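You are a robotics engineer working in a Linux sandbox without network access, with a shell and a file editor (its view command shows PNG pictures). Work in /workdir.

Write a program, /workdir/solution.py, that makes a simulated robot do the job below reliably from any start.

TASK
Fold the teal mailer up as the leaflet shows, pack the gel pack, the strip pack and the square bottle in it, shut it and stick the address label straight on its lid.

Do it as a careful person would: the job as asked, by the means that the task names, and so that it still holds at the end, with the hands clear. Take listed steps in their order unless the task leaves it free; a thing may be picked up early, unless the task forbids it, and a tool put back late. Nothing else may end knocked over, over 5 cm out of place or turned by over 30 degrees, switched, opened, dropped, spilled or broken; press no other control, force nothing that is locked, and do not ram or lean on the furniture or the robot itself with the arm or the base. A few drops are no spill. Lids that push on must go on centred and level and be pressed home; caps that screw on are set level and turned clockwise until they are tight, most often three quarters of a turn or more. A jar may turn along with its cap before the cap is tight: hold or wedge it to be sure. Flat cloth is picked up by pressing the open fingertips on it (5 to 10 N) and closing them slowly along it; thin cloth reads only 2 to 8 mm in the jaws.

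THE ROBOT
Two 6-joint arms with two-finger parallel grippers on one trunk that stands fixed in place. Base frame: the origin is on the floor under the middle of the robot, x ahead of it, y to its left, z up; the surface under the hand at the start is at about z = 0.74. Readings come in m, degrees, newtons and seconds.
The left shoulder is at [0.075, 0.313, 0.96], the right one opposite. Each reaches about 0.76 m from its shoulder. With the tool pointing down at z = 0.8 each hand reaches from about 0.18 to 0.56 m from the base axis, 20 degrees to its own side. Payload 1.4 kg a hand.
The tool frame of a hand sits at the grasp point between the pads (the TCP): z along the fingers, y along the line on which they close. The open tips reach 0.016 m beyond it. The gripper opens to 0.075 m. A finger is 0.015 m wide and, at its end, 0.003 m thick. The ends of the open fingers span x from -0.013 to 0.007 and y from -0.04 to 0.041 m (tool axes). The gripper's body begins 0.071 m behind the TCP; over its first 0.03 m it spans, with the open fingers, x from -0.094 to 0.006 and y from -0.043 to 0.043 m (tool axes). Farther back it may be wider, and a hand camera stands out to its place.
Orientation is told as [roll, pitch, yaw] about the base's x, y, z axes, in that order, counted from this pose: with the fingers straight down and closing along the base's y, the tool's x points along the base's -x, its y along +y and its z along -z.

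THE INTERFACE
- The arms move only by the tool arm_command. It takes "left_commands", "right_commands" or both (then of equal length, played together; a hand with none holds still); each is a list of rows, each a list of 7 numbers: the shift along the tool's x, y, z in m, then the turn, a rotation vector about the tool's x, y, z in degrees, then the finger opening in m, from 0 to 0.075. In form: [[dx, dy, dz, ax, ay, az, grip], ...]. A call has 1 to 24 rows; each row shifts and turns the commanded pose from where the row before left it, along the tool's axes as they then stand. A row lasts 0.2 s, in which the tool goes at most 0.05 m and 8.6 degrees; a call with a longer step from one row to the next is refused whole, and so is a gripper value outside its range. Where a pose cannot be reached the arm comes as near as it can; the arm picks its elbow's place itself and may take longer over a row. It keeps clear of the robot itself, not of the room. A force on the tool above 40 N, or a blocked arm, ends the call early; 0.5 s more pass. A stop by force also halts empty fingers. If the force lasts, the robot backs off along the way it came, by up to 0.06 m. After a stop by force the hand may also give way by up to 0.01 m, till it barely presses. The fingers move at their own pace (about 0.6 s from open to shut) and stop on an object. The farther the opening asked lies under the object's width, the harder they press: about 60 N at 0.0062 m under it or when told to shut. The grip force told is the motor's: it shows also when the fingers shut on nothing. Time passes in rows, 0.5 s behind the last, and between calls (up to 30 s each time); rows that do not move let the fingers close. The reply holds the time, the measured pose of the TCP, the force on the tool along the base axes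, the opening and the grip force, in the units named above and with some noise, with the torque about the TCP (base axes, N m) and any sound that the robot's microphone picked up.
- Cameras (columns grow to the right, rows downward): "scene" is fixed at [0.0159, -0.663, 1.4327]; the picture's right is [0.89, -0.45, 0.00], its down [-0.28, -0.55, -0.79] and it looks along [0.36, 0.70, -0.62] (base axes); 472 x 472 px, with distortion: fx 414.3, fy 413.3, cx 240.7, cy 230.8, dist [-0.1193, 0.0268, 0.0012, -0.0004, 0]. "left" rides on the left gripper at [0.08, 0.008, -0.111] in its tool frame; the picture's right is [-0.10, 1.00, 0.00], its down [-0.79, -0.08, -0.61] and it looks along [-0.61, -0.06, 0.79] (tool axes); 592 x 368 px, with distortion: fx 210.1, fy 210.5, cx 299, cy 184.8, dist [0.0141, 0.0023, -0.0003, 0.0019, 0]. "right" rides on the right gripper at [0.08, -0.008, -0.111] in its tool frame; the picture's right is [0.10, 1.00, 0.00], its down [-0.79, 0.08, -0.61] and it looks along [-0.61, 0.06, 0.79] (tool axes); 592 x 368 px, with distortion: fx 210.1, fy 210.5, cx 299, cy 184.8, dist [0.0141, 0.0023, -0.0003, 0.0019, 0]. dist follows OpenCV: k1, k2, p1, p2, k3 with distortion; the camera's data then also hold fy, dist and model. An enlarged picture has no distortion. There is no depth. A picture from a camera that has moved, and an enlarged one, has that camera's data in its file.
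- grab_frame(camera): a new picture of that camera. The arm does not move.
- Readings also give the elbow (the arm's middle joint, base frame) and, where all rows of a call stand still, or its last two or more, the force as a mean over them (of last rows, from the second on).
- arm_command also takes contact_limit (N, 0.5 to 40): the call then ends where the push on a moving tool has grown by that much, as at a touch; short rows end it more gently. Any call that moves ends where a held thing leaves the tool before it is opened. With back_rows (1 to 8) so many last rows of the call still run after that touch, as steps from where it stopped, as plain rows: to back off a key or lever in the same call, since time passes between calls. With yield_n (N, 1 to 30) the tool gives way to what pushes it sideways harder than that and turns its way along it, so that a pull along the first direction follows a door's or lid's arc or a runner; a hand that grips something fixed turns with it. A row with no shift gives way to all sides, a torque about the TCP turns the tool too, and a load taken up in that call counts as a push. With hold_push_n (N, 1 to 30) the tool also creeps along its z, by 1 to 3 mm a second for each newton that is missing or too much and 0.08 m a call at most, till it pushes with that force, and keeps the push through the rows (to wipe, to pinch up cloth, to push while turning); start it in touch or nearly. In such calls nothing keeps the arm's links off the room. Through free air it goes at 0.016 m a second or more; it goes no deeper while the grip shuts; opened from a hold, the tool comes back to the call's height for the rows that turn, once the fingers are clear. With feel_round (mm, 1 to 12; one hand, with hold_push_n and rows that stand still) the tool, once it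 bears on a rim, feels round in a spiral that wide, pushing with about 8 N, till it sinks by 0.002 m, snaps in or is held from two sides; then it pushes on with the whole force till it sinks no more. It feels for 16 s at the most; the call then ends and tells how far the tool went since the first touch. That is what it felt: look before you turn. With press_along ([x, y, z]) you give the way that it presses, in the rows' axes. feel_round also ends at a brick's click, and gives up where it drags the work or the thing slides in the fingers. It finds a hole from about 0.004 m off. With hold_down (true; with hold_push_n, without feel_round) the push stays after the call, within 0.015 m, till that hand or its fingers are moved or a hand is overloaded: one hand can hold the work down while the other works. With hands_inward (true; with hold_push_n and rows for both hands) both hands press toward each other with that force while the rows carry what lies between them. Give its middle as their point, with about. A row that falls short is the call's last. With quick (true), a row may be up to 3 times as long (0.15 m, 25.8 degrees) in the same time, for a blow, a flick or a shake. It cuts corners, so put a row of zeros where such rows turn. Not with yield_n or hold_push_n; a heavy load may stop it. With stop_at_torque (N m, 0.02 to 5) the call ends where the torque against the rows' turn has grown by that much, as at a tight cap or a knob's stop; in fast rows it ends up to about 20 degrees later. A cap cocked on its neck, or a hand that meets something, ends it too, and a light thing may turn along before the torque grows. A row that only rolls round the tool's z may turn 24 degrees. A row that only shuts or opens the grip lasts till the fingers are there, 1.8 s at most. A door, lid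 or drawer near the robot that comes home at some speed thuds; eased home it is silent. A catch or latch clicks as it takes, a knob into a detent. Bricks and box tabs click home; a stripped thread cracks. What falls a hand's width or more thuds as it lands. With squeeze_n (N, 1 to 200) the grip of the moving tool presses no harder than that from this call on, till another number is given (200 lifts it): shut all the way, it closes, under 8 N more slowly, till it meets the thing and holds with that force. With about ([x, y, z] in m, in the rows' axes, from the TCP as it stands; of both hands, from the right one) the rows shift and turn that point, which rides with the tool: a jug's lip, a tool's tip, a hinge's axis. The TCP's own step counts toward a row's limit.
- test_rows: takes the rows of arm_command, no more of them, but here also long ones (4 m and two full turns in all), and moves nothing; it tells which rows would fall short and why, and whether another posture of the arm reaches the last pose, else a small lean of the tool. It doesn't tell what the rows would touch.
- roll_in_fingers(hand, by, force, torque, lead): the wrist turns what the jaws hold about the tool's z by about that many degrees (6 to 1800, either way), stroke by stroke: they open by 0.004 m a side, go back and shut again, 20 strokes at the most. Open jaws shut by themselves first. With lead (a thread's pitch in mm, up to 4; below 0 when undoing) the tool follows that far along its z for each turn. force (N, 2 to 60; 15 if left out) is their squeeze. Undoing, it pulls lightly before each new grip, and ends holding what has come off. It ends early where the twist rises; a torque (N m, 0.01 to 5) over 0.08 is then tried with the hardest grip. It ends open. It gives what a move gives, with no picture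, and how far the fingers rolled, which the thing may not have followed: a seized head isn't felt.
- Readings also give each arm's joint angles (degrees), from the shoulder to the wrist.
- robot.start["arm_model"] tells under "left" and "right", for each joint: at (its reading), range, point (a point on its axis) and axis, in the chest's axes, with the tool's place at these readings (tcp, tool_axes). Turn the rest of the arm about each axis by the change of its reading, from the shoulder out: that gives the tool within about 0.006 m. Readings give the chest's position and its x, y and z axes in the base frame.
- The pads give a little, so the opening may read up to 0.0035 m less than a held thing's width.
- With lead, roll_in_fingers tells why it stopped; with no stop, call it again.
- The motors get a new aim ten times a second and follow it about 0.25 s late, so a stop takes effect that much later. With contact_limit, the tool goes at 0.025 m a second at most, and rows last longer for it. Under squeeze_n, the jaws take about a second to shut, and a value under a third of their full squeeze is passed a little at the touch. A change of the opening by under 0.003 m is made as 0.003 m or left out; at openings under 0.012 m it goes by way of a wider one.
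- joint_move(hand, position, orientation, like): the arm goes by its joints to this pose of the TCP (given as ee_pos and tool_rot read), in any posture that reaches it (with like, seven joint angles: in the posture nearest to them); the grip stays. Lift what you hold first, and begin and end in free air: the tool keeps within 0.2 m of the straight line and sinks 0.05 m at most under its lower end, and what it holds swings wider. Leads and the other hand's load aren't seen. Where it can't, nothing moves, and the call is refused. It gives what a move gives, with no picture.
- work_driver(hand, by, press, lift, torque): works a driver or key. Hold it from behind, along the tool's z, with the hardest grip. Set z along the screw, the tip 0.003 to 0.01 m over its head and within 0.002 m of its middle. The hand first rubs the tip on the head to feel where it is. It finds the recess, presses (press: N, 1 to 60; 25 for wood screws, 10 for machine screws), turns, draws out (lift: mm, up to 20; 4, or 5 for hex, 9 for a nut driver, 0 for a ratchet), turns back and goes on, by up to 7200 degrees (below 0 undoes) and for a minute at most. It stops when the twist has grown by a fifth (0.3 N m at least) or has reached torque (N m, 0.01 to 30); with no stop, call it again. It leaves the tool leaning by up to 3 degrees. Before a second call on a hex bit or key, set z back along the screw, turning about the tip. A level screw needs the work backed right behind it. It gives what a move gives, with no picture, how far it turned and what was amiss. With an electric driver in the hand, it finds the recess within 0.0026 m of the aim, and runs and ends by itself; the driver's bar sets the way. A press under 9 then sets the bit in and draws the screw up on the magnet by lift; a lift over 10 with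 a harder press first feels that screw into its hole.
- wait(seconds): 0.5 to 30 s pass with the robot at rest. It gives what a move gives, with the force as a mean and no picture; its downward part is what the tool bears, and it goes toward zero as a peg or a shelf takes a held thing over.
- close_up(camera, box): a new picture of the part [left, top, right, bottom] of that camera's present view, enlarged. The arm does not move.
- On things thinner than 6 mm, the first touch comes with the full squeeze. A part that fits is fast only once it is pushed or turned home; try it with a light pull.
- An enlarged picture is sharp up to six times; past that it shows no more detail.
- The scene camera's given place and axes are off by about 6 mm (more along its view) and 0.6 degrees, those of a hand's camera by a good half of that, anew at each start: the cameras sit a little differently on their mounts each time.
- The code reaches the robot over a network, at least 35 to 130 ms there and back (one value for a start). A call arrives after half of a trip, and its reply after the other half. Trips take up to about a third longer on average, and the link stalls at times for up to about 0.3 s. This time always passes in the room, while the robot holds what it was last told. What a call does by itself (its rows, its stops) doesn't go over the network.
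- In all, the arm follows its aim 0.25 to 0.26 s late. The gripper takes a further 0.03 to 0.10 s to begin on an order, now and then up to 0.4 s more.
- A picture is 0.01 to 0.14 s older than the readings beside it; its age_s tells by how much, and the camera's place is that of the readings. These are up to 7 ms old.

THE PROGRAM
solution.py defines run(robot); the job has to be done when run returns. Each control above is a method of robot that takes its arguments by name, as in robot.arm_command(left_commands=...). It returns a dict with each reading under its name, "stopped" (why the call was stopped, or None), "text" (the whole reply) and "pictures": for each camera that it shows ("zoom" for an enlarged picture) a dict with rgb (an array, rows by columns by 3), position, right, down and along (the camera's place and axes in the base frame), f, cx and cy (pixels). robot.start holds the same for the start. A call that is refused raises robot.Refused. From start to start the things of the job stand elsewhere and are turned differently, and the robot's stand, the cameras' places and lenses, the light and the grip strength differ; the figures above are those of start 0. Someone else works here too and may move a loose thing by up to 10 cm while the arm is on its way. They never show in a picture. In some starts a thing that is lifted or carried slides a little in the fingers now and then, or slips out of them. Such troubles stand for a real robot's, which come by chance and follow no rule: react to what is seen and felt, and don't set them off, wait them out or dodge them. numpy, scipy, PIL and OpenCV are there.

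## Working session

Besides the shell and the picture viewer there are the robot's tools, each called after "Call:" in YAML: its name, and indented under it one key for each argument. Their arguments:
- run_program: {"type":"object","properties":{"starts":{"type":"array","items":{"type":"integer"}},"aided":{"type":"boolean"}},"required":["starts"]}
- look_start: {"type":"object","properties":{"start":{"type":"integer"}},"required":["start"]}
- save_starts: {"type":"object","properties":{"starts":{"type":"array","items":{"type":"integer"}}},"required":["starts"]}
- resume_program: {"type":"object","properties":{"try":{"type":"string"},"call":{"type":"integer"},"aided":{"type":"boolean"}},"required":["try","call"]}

Start 0 reads:
clock: 0.0
left_ee_pos: [0.2313, 0.495, 1.0239]
left_tool_rot: [1.0, -0.2, 0.2]
left_force: [0.0, -0.3, 0.1]
left_ft_torque: [0.03, 0.03, -0.05]
left_grip_width: 0.0751
left_gripper_force: 0.1
left_joint angles: [-41.8, 4.0, 0.0, 90.4, 84.8, 90.7, -41.7]
left_elbow: [0.0891, 0.325, 1.223]
right_ee_pos: [0.323, -0.0791, 0.9556]
right_tool_rot: [-0.7, 0.3, 0.1]
right_force: [-0.8, 0.2, -0.4]
right_ft_torque: [-0.01, -0.02, -0.01]
right_grip_width: 0.0751
right_gripper_force: 0.1
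right_joint angles: [35.9, 24.4, 0.0, 80.5, 75.8, 90.4, 35.8]
right_elbow: [0.164, -0.224, 1.201]
chest position: [-0.0001, 0.0002, 0.9599]
chest axes: [[1.0, -0.0002, 0.0], [0.0002, 1.0, 0.0], [0.0, 0.0, 1.0]]
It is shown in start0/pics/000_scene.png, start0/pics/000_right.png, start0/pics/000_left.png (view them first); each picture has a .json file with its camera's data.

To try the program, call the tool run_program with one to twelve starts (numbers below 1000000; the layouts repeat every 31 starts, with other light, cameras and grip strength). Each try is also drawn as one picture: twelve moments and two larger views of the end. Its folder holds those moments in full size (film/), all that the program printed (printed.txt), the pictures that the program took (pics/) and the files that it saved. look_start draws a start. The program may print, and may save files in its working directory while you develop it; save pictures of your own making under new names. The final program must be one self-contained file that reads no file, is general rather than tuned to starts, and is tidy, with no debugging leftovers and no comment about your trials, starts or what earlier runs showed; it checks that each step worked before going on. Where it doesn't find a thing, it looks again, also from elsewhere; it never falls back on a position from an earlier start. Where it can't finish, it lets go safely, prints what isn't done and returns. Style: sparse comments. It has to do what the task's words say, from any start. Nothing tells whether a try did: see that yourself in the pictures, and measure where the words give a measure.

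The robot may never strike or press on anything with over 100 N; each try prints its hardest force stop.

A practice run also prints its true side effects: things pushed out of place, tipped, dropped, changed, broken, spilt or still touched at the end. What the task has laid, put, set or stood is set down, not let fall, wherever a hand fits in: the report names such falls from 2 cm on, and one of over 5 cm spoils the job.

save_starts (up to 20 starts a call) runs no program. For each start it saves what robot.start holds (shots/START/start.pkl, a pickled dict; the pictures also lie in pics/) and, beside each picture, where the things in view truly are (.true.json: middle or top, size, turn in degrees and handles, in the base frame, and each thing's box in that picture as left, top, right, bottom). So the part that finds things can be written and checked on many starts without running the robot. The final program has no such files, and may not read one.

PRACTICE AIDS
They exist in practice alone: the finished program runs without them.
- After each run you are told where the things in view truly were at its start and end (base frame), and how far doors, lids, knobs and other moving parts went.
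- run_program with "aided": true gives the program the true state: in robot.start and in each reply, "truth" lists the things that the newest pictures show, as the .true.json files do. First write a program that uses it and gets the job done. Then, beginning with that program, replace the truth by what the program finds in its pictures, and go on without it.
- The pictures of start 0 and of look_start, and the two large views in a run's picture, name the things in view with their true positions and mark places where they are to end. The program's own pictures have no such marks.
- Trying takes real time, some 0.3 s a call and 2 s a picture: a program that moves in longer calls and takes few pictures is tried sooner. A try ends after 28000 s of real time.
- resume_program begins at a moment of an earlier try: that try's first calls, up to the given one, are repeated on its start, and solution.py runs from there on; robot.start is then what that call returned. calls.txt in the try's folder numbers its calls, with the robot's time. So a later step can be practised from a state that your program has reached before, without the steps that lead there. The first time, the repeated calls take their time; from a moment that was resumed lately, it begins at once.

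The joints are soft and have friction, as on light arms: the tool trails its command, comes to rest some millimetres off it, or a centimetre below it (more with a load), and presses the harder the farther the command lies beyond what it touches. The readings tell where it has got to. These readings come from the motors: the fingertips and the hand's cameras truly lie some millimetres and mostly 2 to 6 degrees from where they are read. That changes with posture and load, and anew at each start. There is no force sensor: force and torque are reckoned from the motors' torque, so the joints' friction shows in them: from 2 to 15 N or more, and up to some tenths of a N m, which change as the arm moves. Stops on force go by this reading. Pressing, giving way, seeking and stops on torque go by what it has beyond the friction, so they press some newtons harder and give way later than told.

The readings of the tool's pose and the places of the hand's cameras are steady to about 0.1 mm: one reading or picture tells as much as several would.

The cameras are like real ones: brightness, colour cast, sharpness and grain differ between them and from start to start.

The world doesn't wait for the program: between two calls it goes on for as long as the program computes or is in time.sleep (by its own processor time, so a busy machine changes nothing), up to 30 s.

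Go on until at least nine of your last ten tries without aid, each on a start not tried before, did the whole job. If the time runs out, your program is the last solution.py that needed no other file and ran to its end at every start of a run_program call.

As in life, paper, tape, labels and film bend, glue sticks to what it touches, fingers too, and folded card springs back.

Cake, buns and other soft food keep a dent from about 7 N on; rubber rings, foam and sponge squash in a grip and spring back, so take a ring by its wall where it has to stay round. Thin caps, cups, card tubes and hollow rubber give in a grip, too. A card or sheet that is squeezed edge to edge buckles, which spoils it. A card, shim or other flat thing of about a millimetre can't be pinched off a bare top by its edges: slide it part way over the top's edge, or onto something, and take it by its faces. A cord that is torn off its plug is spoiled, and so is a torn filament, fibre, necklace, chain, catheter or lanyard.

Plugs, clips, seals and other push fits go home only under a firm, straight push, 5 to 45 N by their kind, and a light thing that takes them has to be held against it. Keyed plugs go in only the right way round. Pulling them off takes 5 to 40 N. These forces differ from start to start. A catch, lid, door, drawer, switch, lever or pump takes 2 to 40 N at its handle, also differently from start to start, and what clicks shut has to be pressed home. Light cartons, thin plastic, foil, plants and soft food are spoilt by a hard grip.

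```bash
cd /workdir; ls -laR . | head -50; cat start0/pics/*.json; nproc; python3 -c "import cv2, scipy, numpy; print(cv2.__version__, scipy.__version__, numpy.__version__)"
```

```text
.:
total 16
drwxr-xr-x  4 agent agent 4096 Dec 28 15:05 .
drwxr-xr-x 22 root  root  4096 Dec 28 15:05 ..
drwxr-xr-x  2 agent agent 4096 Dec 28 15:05 pics
drwxr-xr-x  3 agent agent 4096 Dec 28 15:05 start0

./pics:
total 8
drwxr-xr-x 2 agent agent 4096 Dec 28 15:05 .
drwxr-xr-x 4 agent agent 4096 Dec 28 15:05 ..

./start0:
total 12
drwxr-xr-x 3 agent agent 4096 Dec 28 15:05 .
drwxr-xr-x 4 agent agent 4096 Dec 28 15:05 ..
drwxr-xr-x 2 agent agent 4096 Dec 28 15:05 pics

./start0/pics:
total 1008
drwxr-xr-x 2 agent agent   4096 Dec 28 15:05 .
drwxr-xr-x 3 agent agent   4096 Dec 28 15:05 ..
-rw-r--r-- 1 agent agent    276 Jan  1  1970 000_left.json
-rw-r--r-- 1 agent agent 354735 Jan  1  1970 000_left.png
-rw-r--r-- 1 agent agent    277 Jan  1  1970 000_right.json
-rw-r--r-- 1 agent agent 292784 Jan  1  1970 000_right.png
-rw-r--r-- 1 agent agent    276 Jan  1  1970 000_scene.json
-rw-r--r-- 1 agent agent 357091 Jan  1  1970 000_scene.png
{"position": [0.1504, 0.5002, 1.1345], "right": [0.094, 0.9953, 0.0191], "down": [0.7856, -0.0859, 0.6127], "along": [0.6115, -0.0426, -0.7901], "f": 210.1, "cx": 299.0, "cy": 184.8, "fy": 210.5, "dist": [0.0141, 0.0023, -0.0003, 0.0019, 0], "model": "radial", "age_s": 0.024}{"position": [0.2446, -0.085, 1.0666], "right": [-0.1002, 0.9949, -0.0102], "down": [0.7901, 0.0859, 0.6069], "along": [0.6046, 0.0528, -0.7947], "f": 210.1, "cx": 299.0, "cy": 184.8, "fy": 210.5, "dist": [0.0141, 0.0023, -0.0003, 0.0019, 0], "model": "radial", "age_s": 0.045}{"position": [0.0159, -0.663, 1.4327], "right": [0.8907, -0.4547, 0.0], "down": [-0.2799, -0.5484, -0.788], "along":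 [0.3583, 0.7018, -0.6157], "f": 414.3, "cx": 240.7, "cy": 230.8, "fy": 413.3, "dist": [-0.1193, 0.0268, 0.0012, -0.0004, 0], "model": "radial", "age_s": 0.054}2
4.12.0 1.16.1 2.3.5
```

View /workdir/start0/pics/000_scene.png

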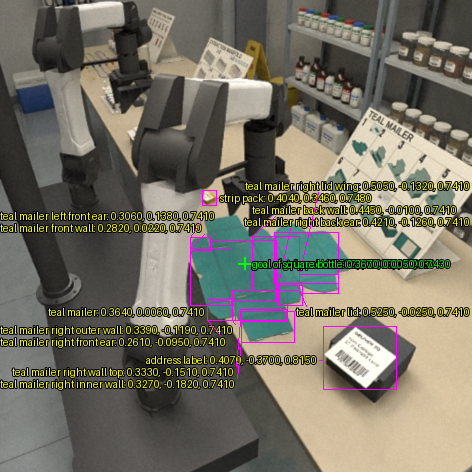

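View /workdir/start0/pics/000_right.png

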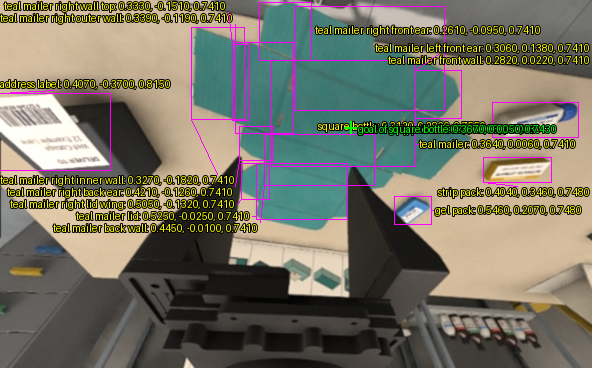

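View /workdir/start0/pics/000_left.png

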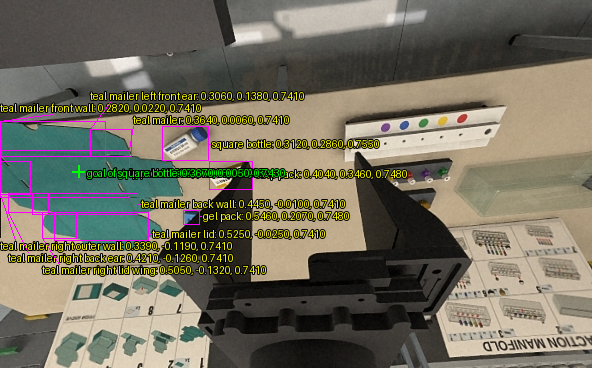

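Call:
save_starts:
  starts: [0,1,2,3,4,5,6,7,8,9,10,11,12,13,14,15,16,17,18,19]

```text
shots/0: start.pkl, pics/000_scene.true.json, pics/000_right.true.json, pics/000_left.true.json
shots/1: start.pkl, pics/000_scene.true.json, pics/000_right.true.json, pics/000_left.true.json
shots/2: start.pkl, pics/000_scene.true.json, pics/000_right.true.json, pics/000_left.true.json
shots/3: start.pkl, pics/000_scene.true.json, pics/000_right.true.json, pics/000_left.true.json
shots/4: start.pkl, pics/000_scene.true.json, pics/000_right.true.json, pics/000_left.true.json
shots/5: start.pkl, pics/000_scene.true.json, pics/000_right.true.json, pics/000_left.true.json
shots/6: start.pkl, pics/000_scene.true.json, pics/000_right.true.json, pics/000_left.true.json
shots/7: start.pkl, pics/000_scene.true.json, pics/000_right.true.json, pics/000_left.true.json
shots/8: start.pkl, pics/000_scene.true.json, pics/000_right.true.json, pics/000_left.true.json
shots/9: start.pkl, pics/000_scene.true.json, pics/000_right.true.json, pics/000_left.true.json
shots/10: start.pkl, pics/000_scene.true.json, pics/000_right.true.json, pics/000_left.true.json
shots/11: start.pkl, pics/000_scene.true.json, pics/000_right.true.json, pics/000_left.true.json
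shots/12: start.pkl, pics/000_scene.true.json, pics/000_right.true.json, pics/000_left.true.json
shots/13: start.pkl, pics/000_scene.true.json, pics/000_right.true.json, pics/000_left.true.json
shots/14: start.pkl, pics/000_scene.true.json, pics/000_right.true.json, pics/000_left.true.json
shots/15: start.pkl, pics/000_scene.true.json, pics/000_right.true.json, pics/000_left.true.json
shots/16: start.pkl, pics/000_scene.true.json, pics/000_right.true.json, pics/000_left.true.json
shots/17: start.pkl, pics/000_scene.true.json, pics/000_right.true.json, pics/000_left.true.json
shots/18: start.pkl, pics/000_scene.true.json, pics/000_right.true.json, pics/000_left.true.json
shots/19: start.pkl, pics/000_scene.true.json, pics/000_right.true.json, pics/000_left.true.json
```

Call:
save_starts:
  starts: [20,21,22,23,24,25,26,27,28,29,30]

```text
shots/20: start.pkl, pics/000_scene.true.json, pics/000_right.true.json, pics/000_left.true.json
shots/21: start.pkl, pics/000_scene.true.json, pics/000_right.true.json, pics/000_left.true.json
shots/22: start.pkl, pics/000_scene.true.json, pics/000_right.true.json, pics/000_left.true.json
shots/23: start.pkl, pics/000_scene.true.json, pics/000_right.true.json, pics/000_left.true.json
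shots/24: start.pkl, pics/000_scene.true.json, pics/000_right.true.json, pics/000_left.true.json
shots/25: start.pkl, pics/000_scene.true.json, pics/000_right.true.json, pics/000_left.true.json
shots/26: start.pkl, pics/000_scene.true.json, pics/000_right.true.json, pics/000_left.true.json
shots/27: start.pkl, pics/000_scene.true.json, pics/000_right.true.json, pics/000_left.true.json
shots/28: start.pkl, pics/000_scene.true.json, pics/000_right.true.json, pics/000_left.true.json
shots/29: start.pkl, pics/000_scene.true.json, pics/000_right.true.json, pics/000_left.true.json
shots/30: start.pkl, pics/000_scene.true.json, pics/000_right.true.json, pics/000_left.true.json
```

```bash
cd /workdir; ls shots/0 shots/0/pics; python3 -c "
import json
for c in ['scene','right','left']:
    d=json.load(open(f'shots/0/pics/000_{c}.true.json'))
    print(c, type(d))
    if isinstance(d,dict):
        for k,v in d.items():
            if isinstance(v,list):
                for x in v: print(' ',x)
            else: print(k,v)
    else:
        for x in d: print(' ',x)
"
python3 -c "
import pickle
d=pickle.load(open('shots/0/start.pkl','rb'))
for k,v in d.items():
    if k=='pictures':
        for c,p in v.items(): print(c,{a:(b.shape if hasattr(b,'shape') and a=='rgb' else b) for a,b in p.items()})
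    else: print(k,':',v)
"
```

```text
shots/0:
pics
start.pkl

shots/0/pics:
000_left.json
000_left.png
000_left.true.json
000_right.json
000_right.png
000_right.true.json
000_scene.json
000_scene.png
000_scene.true.json
scene <class 'dict'>
time_s 0.0
  {'name': 'teal mailer', 'centre': [0.364, 0.006, 0.741], 'size': [0.196, 0.108, 0.003], 'yaw': -101.0, 'tilt': 0, 'foot_top_z': [0.74, 0.743], 'box': [211, 240, 276, 301]}
  {'name': 'gel pack', 'centre': [0.546, 0.207, 0.748], 'size': [0.09, 0.048, 0.017], 'yaw': 161.0, 'tilt': 0, 'foot_top_z': [0.74, 0.757]}
  {'name': 'teal mailer inside', 'top': [0.367, 0.005, 0.743], 'size': [0.152, 0.081], 'yaw': -101.0}
  {'name': 'strip pack', 'centre': [0.404, 0.346, 0.748], 'size': [0.085, 0.036, 0.017], 'yaw': -76.0, 'tilt': 0, 'foot_top_z': [0.74, 0.757], 'box': [202, 190, 216, 205]}
  {'name': 'square bottle', 'centre': [0.312, 0.286, 0.755], 'size': [0.085, 0.03, 0.03], 'yaw': 113.0, 'tilt': 0, 'foot_top_z': [0.74, 0.77]}
  {'name': 'address label', 'centre': [0.407, -0.37, 0.815], 'size': [0.092, 0.092, 0.0], 'yaw': -76.0, 'tilt': 0, 'foot_top_z': [0.814, 0.816], 'box': [323, 326, 396, 389]}
  {'name': 'teal mailer right outer wall', 'centre': [0.339, -0.119, 0.741], 'moves': 'turns', 'axis': [-0.98, 0.19, 0.0], 'pivot': [0.345, -0.091, 0.741], 'now': -0.0, 'shut_open': [90.0, 0.0], 'box': [232, 290, 287, 320]}
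  {'name': 'teal mailer right front ear', 'centre': [0.261, -0.095, 0.741], 'handles': [[0.261, -0.114, 0.741]], 'moves': 'turns', 'axis': [-0.98, 0.19, 0.0], 'pivot': [0.263, -0.071, 0.741], 'now': -0.0, 'shut_open': [90.0, 0.0], 'box': [207, 299, 235, 320]}
  {'name': 'teal mailer right wall top', 'centre': [0.333, -0.151, 0.741], 'moves': 'turns', 'axis': [-0.98, 0.19, 0.0], 'pivot': [0.334, -0.147, 0.741], 'now': 0.0, 'shut_open': [90.0, 0.0], 'box': [240, 309, 286, 321]}
  {'name': 'teal mailer front wall', 'centre': [0.282, 0.022, 0.741], 'moves': 'turns', 'axis': [0.19, 0.98, 0.0], 'pivot': [0.31, 0.016, 0.741], 'now': 0.0, 'shut_open': [90.0, 0.0], 'box': [190, 248, 231, 305]}
  {'name': 'teal mailer right inner wall', 'centre': [0.327, -0.182, 0.741], 'handles': [[0.323, -0.203, 0.741]], 'moves': 'turns', 'axis': [-0.98, 0.19, 0.0], 'pivot': [0.333, -0.154, 0.741], 'now': 0.0, 'shut_open': [90.0, 0.0], 'box': [241, 311, 294, 342]}
  {'name': 'teal mailer right back ear', 'centre': [0.421, -0.126, 0.741], 'handles': [[0.414, -0.143, 0.741]], 'moves': 'turns', 'axis': [-0.98, 0.19, 0.0], 'pivot': [0.428, -0.103, 0.741], 'now': 0.0, 'shut_open': [90.0, 0.0], 'box': [278, 285, 302, 305]}
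  {'name': 'teal mailer back wall', 'centre': [0.445, -0.01, 0.741], 'moves': 'turns', 'axis': [-0.19, -0.98, 0.0], 'pivot': [0.417, -0.004, 0.741], 'now': -0.0, 'shut_open': [90.0, 0.0], 'box': [252, 236, 299, 290]}
  {'name': 'teal mailer right lid wing', 'centre': [0.505, -0.132, 0.741], 'handles': [[0.512, -0.153, 0.741]], 'moves': 'turns', 'axis': [-0.98, 0.19, 0.0], 'pivot': [0.507, -0.11, 0.741], 'now': 0.0, 'shut_open': [90.0, 0.0], 'box': [299, 274, 338, 293]}
  {'name': 'teal mailer lid', 'centre': [0.525, -0.025, 0.741], 'moves': 'turns', 'axis': [-0.19, -0.98, 0.0], 'pivot': [0.473, -0.015, 0.741], 'now': -0.0, 'shut_open': [90.0, 0.0], 'box': [274, 232, 338, 283]}
  {'name': 'teal mailer left front ear', 'centre': [0.306, 0.138, 0.741], 'handles': [[0.313, 0.155, 0.741]], 'moves': 'turns', 'axis': [0.98, -0.19, 0.0], 'pivot': [0.299, 0.115, 0.741], 'now': -0.0, 'shut_open': [90.0, 0.0], 'box': [190, 237, 210, 251]}
right <class 'dict'>
time_s 0.0
  {'name': 'teal mailer', 'centre': [0.364, 0.006, 0.741], 'size': [0.196, 0.108, 0.003], 'yaw': -101.0, 'tilt': 0, 'foot_top_z': [0.74, 0.743], 'box': [271, 60, 415, 166]}
  {'name': 'gel pack', 'centre': [0.546, 0.207, 0.748], 'size': [0.09, 0.048, 0.017], 'yaw': 161.0, 'tilt': 0, 'foot_top_z': [0.74, 0.757], 'box': [394, 196, 431, 224]}
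  {'name': 'teal mailer inside', 'top': [0.367, 0.005, 0.743], 'size': [0.152, 0.081], 'yaw': -101.0}
  {'name': 'strip pack', 'centre': [0.404, 0.346, 0.748], 'size': [0.085, 0.036, 0.017], 'yaw': -76.0, 'tilt': 0, 'foot_top_z': [0.74, 0.757], 'box': [483, 157, 551, 182]}
  {'name': 'square bottle', 'centre': [0.312, 0.286, 0.755], 'size': [0.085, 0.03, 0.03], 'yaw': 113.0, 'tilt': 0, 'foot_top_z': [0.74, 0.77], 'box': [492, 102, 578, 137]}
  {'name': 'address label', 'centre': [0.407, -0.37, 0.815], 'size': [0.092, 0.092, 0.0], 'yaw': -76.0, 'tilt': 0, 'foot_top_z': [0.814, 0.816], 'box': [-1, 93, 110, 170]}
  {'name': 'teal mailer right outer wall', 'centre': [0.339, -0.119, 0.741], 'moves': 'turns', 'axis': [-0.98, 0.19, 0.0], 'pivot': [0.345, -0.091, 0.741], 'now': -0.0, 'shut_open': [90.0, 0.0], 'box': [235, 42, 293, 133]}
  {'name': 'teal mailer right front ear', 'centre': [0.261, -0.095, 0.741], 'handles': [[0.261, -0.114, 0.741]], 'moves': 'turns', 'axis': [-0.98, 0.19, 0.0], 'pivot': [0.263, -0.071, 0.741], 'now': -0.0, 'shut_open': [90.0, 0.0], 'box': [259, 2, 311, 60]}
  {'name': 'teal mailer right wall top', 'centre': [0.333, -0.151, 0.741], 'moves': 'turns', 'axis': [-0.98, 0.19, 0.0], 'pivot': [0.334, -0.147, 0.741], 'now': 0.0, 'shut_open': [90.0, 0.0], 'box': [232, 44, 248, 120]}
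  {'name': 'teal mailer front wall', 'centre': [0.282, 0.022, 0.741], 'moves': 'turns', 'axis': [0.19, 0.98, 0.0], 'pivot': [0.31, 0.016, 0.741], 'now': 0.0, 'shut_open': [90.0, 0.0], 'box': [295, 6, 444, 110]}
  {'name': 'teal mailer right inner wall', 'centre': [0.327, -0.182, 0.741], 'handles': [[0.323, -0.203, 0.741]], 'moves': 'turns', 'axis': [-0.98, 0.19, 0.0], 'pivot': [0.333, -0.154, 0.741], 'now': 0.0, 'shut_open': [90.0, 0.0], 'box': [191, 27, 244, 119]}
  {'name': 'teal mailer right back ear', 'centre': [0.421, -0.126, 0.741], 'handles': [[0.414, -0.143, 0.741]], 'moves': 'turns', 'axis': [-0.98, 0.19, 0.0], 'pivot': [0.428, -0.103, 0.741], 'now': 0.0, 'shut_open': [90.0, 0.0], 'box': [239, 126, 273, 160]}
  {'name': 'teal mailer back wall', 'centre': [0.445, -0.01, 0.741], 'moves': 'turns', 'axis': [-0.19, -0.98, 0.0], 'pivot': [0.417, -0.004, 0.741], 'now': -0.0, 'shut_open': [90.0, 0.0], 'box': [264, 134, 374, 185]}
  {'name': 'teal mailer right lid wing', 'centre': [0.505, -0.132, 0.741], 'handles': [[0.512, -0.153, 0.741]], 'moves': 'turns', 'axis': [-0.98, 0.19, 0.0], 'pivot': [0.507, -0.11, 0.741], 'now': 0.0, 'shut_open': [90.0, 0.0], 'box': [241, 163, 269, 199]}
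  {'name': 'teal mailer lid', 'centre': [0.525, -0.025, 0.741], 'moves': 'turns', 'axis': [-0.19, -0.98, 0.0], 'pivot': [0.473, -0.015, 0.741], 'now': -0.0, 'shut_open': [90.0, 0.0], 'box': [256, 163, 347, 219]}
  {'name': 'teal mailer left front ear', 'centre': [0.306, 0.138, 0.741], 'handles': [[0.313, 0.155, 0.741]], 'moves': 'turns', 'axis': [0.98, -0.19, 0.0], 'pivot': [0.299, 0.115, 0.741], 'now': -0.0, 'shut_open': [90.0, 0.0], 'box': [415, 70, 461, 118]}
left <class 'dict'>
time_s 0.0
  {'name': 'teal mailer', 'centre': [0.364, 0.006, 0.741], 'size': [0.196, 0.108, 0.003], 'yaw': -101.0, 'tilt': 0, 'foot_top_z': [0.74, 0.743], 'box': [0, 150, 129, 197]}
  {'name': 'gel pack', 'centre': [0.546, 0.207, 0.748], 'size': [0.09, 0.048, 0.017], 'yaw': 161.0, 'tilt': 0, 'foot_top_z': [0.74, 0.757], 'box': [183, 210, 199, 224]}
  {'name': 'teal mailer inside', 'top': [0.367, 0.005, 0.743], 'size': [0.152, 0.081], 'yaw': -101.0}
  {'name': 'strip pack', 'centre': [0.404, 0.346, 0.748], 'size': [0.085, 0.036, 0.017], 'yaw': -76.0, 'tilt': 0, 'foot_top_z': [0.74, 0.757], 'box': [209, 161, 252, 189]}
  {'name': 'square bottle', 'centre': [0.312, 0.286, 0.755], 'size': [0.085, 0.03, 0.03], 'yaw': 113.0, 'tilt': 0, 'foot_top_z': [0.74, 0.77], 'box': [162, 126, 208, 160]}
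  {'name': 'address label', 'centre': [0.407, -0.37, 0.815], 'size': [0.092, 0.092, 0.0], 'yaw': -76.0, 'tilt': 0, 'foot_top_z': [0.814, 0.816]}
  {'name': 'teal mailer right outer wall', 'centre': [0.339, -0.119, 0.741], 'moves': 'turns', 'axis': [-0.98, 0.19, 0.0], 'pivot': [0.345, -0.091, 0.741], 'now': -0.0, 'shut_open': [90.0, 0.0], 'box': [0, 161, 30, 194]}
  {'name': 'teal mailer right front ear', 'centre': [0.261, -0.095, 0.741], 'handles': [[0.261, -0.114, 0.741]], 'moves': 'turns', 'axis': [-0.98, 0.19, 0.0], 'pivot': [0.263, -0.071, 0.741], 'now': -0.0, 'shut_open': [90.0, 0.0]}
  {'name': 'teal mailer right wall top', 'centre': [0.333, -0.151, 0.741], 'moves': 'turns', 'axis': [-0.98, 0.19, 0.0], 'pivot': [0.334, -0.147, 0.741], 'now': 0.0, 'shut_open': [90.0, 0.0]}
  {'name': 'teal mailer front wall', 'centre': [0.282, 0.022, 0.741], 'moves': 'turns', 'axis': [0.19, 0.98, 0.0], 'pivot': [0.31, 0.016, 0.741], 'now': 0.0, 'shut_open': [90.0, 0.0], 'box': [0, 121, 105, 156]}
  {'name': 'teal mailer right inner wall', 'centre': [0.327, -0.182, 0.741], 'handles': [[0.323, -0.203, 0.741]], 'moves': 'turns', 'axis': [-0.98, 0.19, 0.0], 'pivot': [0.333, -0.154, 0.741], 'now': 0.0, 'shut_open': [90.0, 0.0]}
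  {'name': 'teal mailer right back ear', 'centre': [0.421, -0.126, 0.741], 'handles': [[0.414, -0.143, 0.741]], 'moves': 'turns', 'axis': [-0.98, 0.19, 0.0], 'pivot': [0.428, -0.103, 0.741], 'now': 0.0, 'shut_open': [90.0, 0.0], 'box': [8, 193, 48, 212]}
  {'name': 'teal mailer back wall', 'centre': [0.445, -0.01, 0.741], 'moves': 'turns', 'axis': [-0.19, -0.98, 0.0], 'pivot': [0.417, -0.004, 0.741], 'now': -0.0, 'shut_open': [90.0, 0.0], 'box': [32, 193, 137, 214]}
  {'name': 'teal mailer right lid wing', 'centre': [0.505, -0.132, 0.741], 'handles': [[0.512, -0.153, 0.741]], 'moves': 'turns', 'axis': [-0.98, 0.19, 0.0], 'pivot': [0.507, -0.11, 0.741], 'now': 0.0, 'shut_open': [90.0, 0.0], 'box': [42, 212, 76, 238]}
  {'name': 'teal mailer lid', 'centre': [0.525, -0.025, 0.741], 'moves': 'turns', 'axis': [-0.19, -0.98, 0.0], 'pivot': [0.473, -0.015, 0.741], 'now': -0.0, 'shut_open': [90.0, 0.0], 'box': [54, 212, 148, 240]}
  {'name': 'teal mailer left front ear', 'centre': [0.306, 0.138, 0.741], 'handles': [[0.313, 0.155, 0.741]], 'moves': 'turns', 'axis': [0.98, -0.19, 0.0], 'pivot': [0.299, 0.115, 0.741], 'now': -0.0, 'shut_open': [90.0, 0.0], 'box': [90, 129, 131, 156]}
stopped : None
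text : clock: 0.0
left_ee_pos: [0.2313, 0.495, 1.0239]
left_tool_rot: [1.0, -0.2, 0.2]
left_force: [0.0, -0.3, 0.1]
left_ft_torque: [0.03, 0.03, -0.05]
left_grip_width: 0.0751
left_gripper_force: 0.1
left_joint angles: [-41.8, 4.0, 0.0, 90.4, 84.8, 90.7, -41.7]
left_elbow: [0.0891, 0.325, 1.223]
right_ee_pos: [0.323, -0.0791, 0.9556]
right_tool_rot: [-0.7, 0.3, 0.1]
right_force: [-0.8, 0.2, -0.4]
right_ft_torque: [-0.01, -0.02, -0.01]
right_grip_width: 0.0751
right_gripper_force: 0.1
right_joint angles: [35.9, 24.4, 0.0, 80.5, 75.8, 90.4, 35.8]
right_elbow: [0.164, -0.224, 1.201]
chest position: [-0.0001, 0.0002, 0.9599]
chest axes: [[1.0, -0.0002, 0.0], [0.0002, 1.0, 0.0], [0.0, 0.0, 1.0]]
clock : 0.0
left_ee_pos : [0.2313, 0.495, 1.0239]
left_tool_rot : [1.0, -0.2, 0.2]
left_force : [0.0, -0.3, 0.1]
left_ft_torque : [0.03, 0.03, -0.05]
left_grip_width : 0.0751
left_gripper_force : 0.1
left_joint angles : [-41.8, 4.0, 0.0, 90.4, 84.8, 90.7, -41.7]
left_elbow : [0.0891, 0.325, 1.223]
right_ee_pos : [0.323, -0.0791, 0.9556]
right_tool_rot : [-0.7, 0.3, 0.1]
right_force : [-0.8, 0.2, -0.4]
right_ft_torque : [-0.01, -0.02, -0.01]
right_grip_width : 0.0751
right_gripper_force : 0.1
right_joint angles : [35.9, 24.4, 0.0, 80.5, 75.8, 90.4, 35.8]
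right_elbow : [0.164, -0.224, 1.201]
chest position : [-0.0001, 0.0002, 0.9599]
chest axes : [[1.0, -0.0002, 0.0], [0.0002, 1.0, 0.0], [0.0, 0.0, 1.0]]
scene {'position': array([ 0.0159, -0.663 ,  1.4327]), 'right': array([ 0.8907, -0.4547,  0.    ]), 'down': array([-0.2799, -0.5484, -0.788 ]), 'along': array([ 0.3583,  0.7018, -0.6157]), 'f': 414.3, 'cx': 240.7, 'cy': 230.8, 'fy': 413.3, 'dist': array([-0.1193,  0.0268,  0.0012, -0.0004,  0.    ]), 'model': 'radial', 'age_s': 0.054, 'rgb': (472, 472, 3)}
right {'position': array([ 0.2446, -0.085 ,  1.0666]), 'right': array([-0.1002,  0.9949, -0.0102]), 'down': array([0.7901, 0.0859, 0.6069]), 'along': array([ 0.6046,  0.0528, -0.7947]), 'f': 210.1, 'cx': 299.0, 'cy': 184.8, 'fy': 210.5, 'dist': array([ 0.0141,  0.0023, -0.0003,  0.0019,  0.    ]), 'model': 'radial', 'age_s': 0.045, 'rgb': (368, 592, 3)}
left {'position': array([0.1504, 0.5002, 1.1345]), 'right': array([0.094 , 0.9953, 0.0191]), 'down': array([ 0.7856, -0.0859,  0.6127]), 'along': array([ 0.6115, -0.0426, -0.7901]), 'f': 210.1, 'cx': 299.0, 'cy': 184.8, 'fy': 210.5, 'dist': array([ 0.0141,  0.0023, -0.0003,  0.0019,  0.    ]), 'model': 'radial', 'age_s': 0.024, 'rgb': (368, 592, 3)}
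arm_model : {'left': {'at': [-41.83, 3.97, 0.0, 90.42, 84.78, 90.66, -41.66], 'range': [[-148.0, 173.0], [-88.0, 118.0], [0.0, 0.0], [2.0, 175.0], [-88.0, 88.0], [2.0, 178.0], [-118.0, 118.0]], 'point': [[0.06, 0.3, -0.0409], [0.0749, 0.3133, 0.0], [0.0749, 0.3133, 0.0], [0.0885, 0.3255, 0.2634], [0.274, 0.4915, 0.3044], [0.3042, 0.5185, 0.231], [0.2749, 0.4928, 0.1952]], 'axis': [[0.0, 0.0, -1.0], [-0.6669, 0.7451, 0.0], [0.0, 0.0, 0.0], [-0.6669, 0.7451, 0.0], [-0.6669, 0.7451, 0.0], [0.7451, 0.6668, 0.0145], [-0.0031, -0.0182, 0.9998]], 'slides': [False, False, False, False, False, False, False], 'tcp': [0.2313, 0.4951, 0.064], 'tool_axes': [[-1.0, -0.003, -0.0032], [-0.0031, 0.9998, 0.0182], [0.0031, 0.0182, -0.9998]]}, 'right': {'at': [35.9, 24.35, 0.0, 80.47, 75.8, 90.36, 35.79], 'range': [[-148.0, 173.0], [-88.0, 118.0], [0.0, 0.0], [2.0, 175.0], [-88.0, 88.0], [2.0, 178.0], [-118.0, 118.0]], 'point': [[0.06, -0.3, -0.0409], [0.0762, -0.2883, 0.0], [0.0762, -0.2883, 0.0], [0.1644, -0.2244, 0.2405], [0.3687, -0.0765, 0.2358], [0.4, -0.0539, 0.1614], [0.3678, -0.0774, 0.1265]], 'axis': [[0.0, 0.0, 1.0], [-0.5864, 0.81, 0.0], [0.0, 0.0, 0.0], [-0.5864, 0.81, 0.0], [-0.5864, 0.81, 0.0], [-0.81, -0.5864, 0.0109], [-0.0051, -0.0115, -0.9999]], 'slides': [False, False, False, False, False, False, False], 'tcp': [0.3232, -0.079, -0.0042], 'tool_axes': [[-1.0, -0.002, 0.0052], [-0.0021, 0.9999, -0.0115], [-0.0051, -0.0115, -0.9999]]}}
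```

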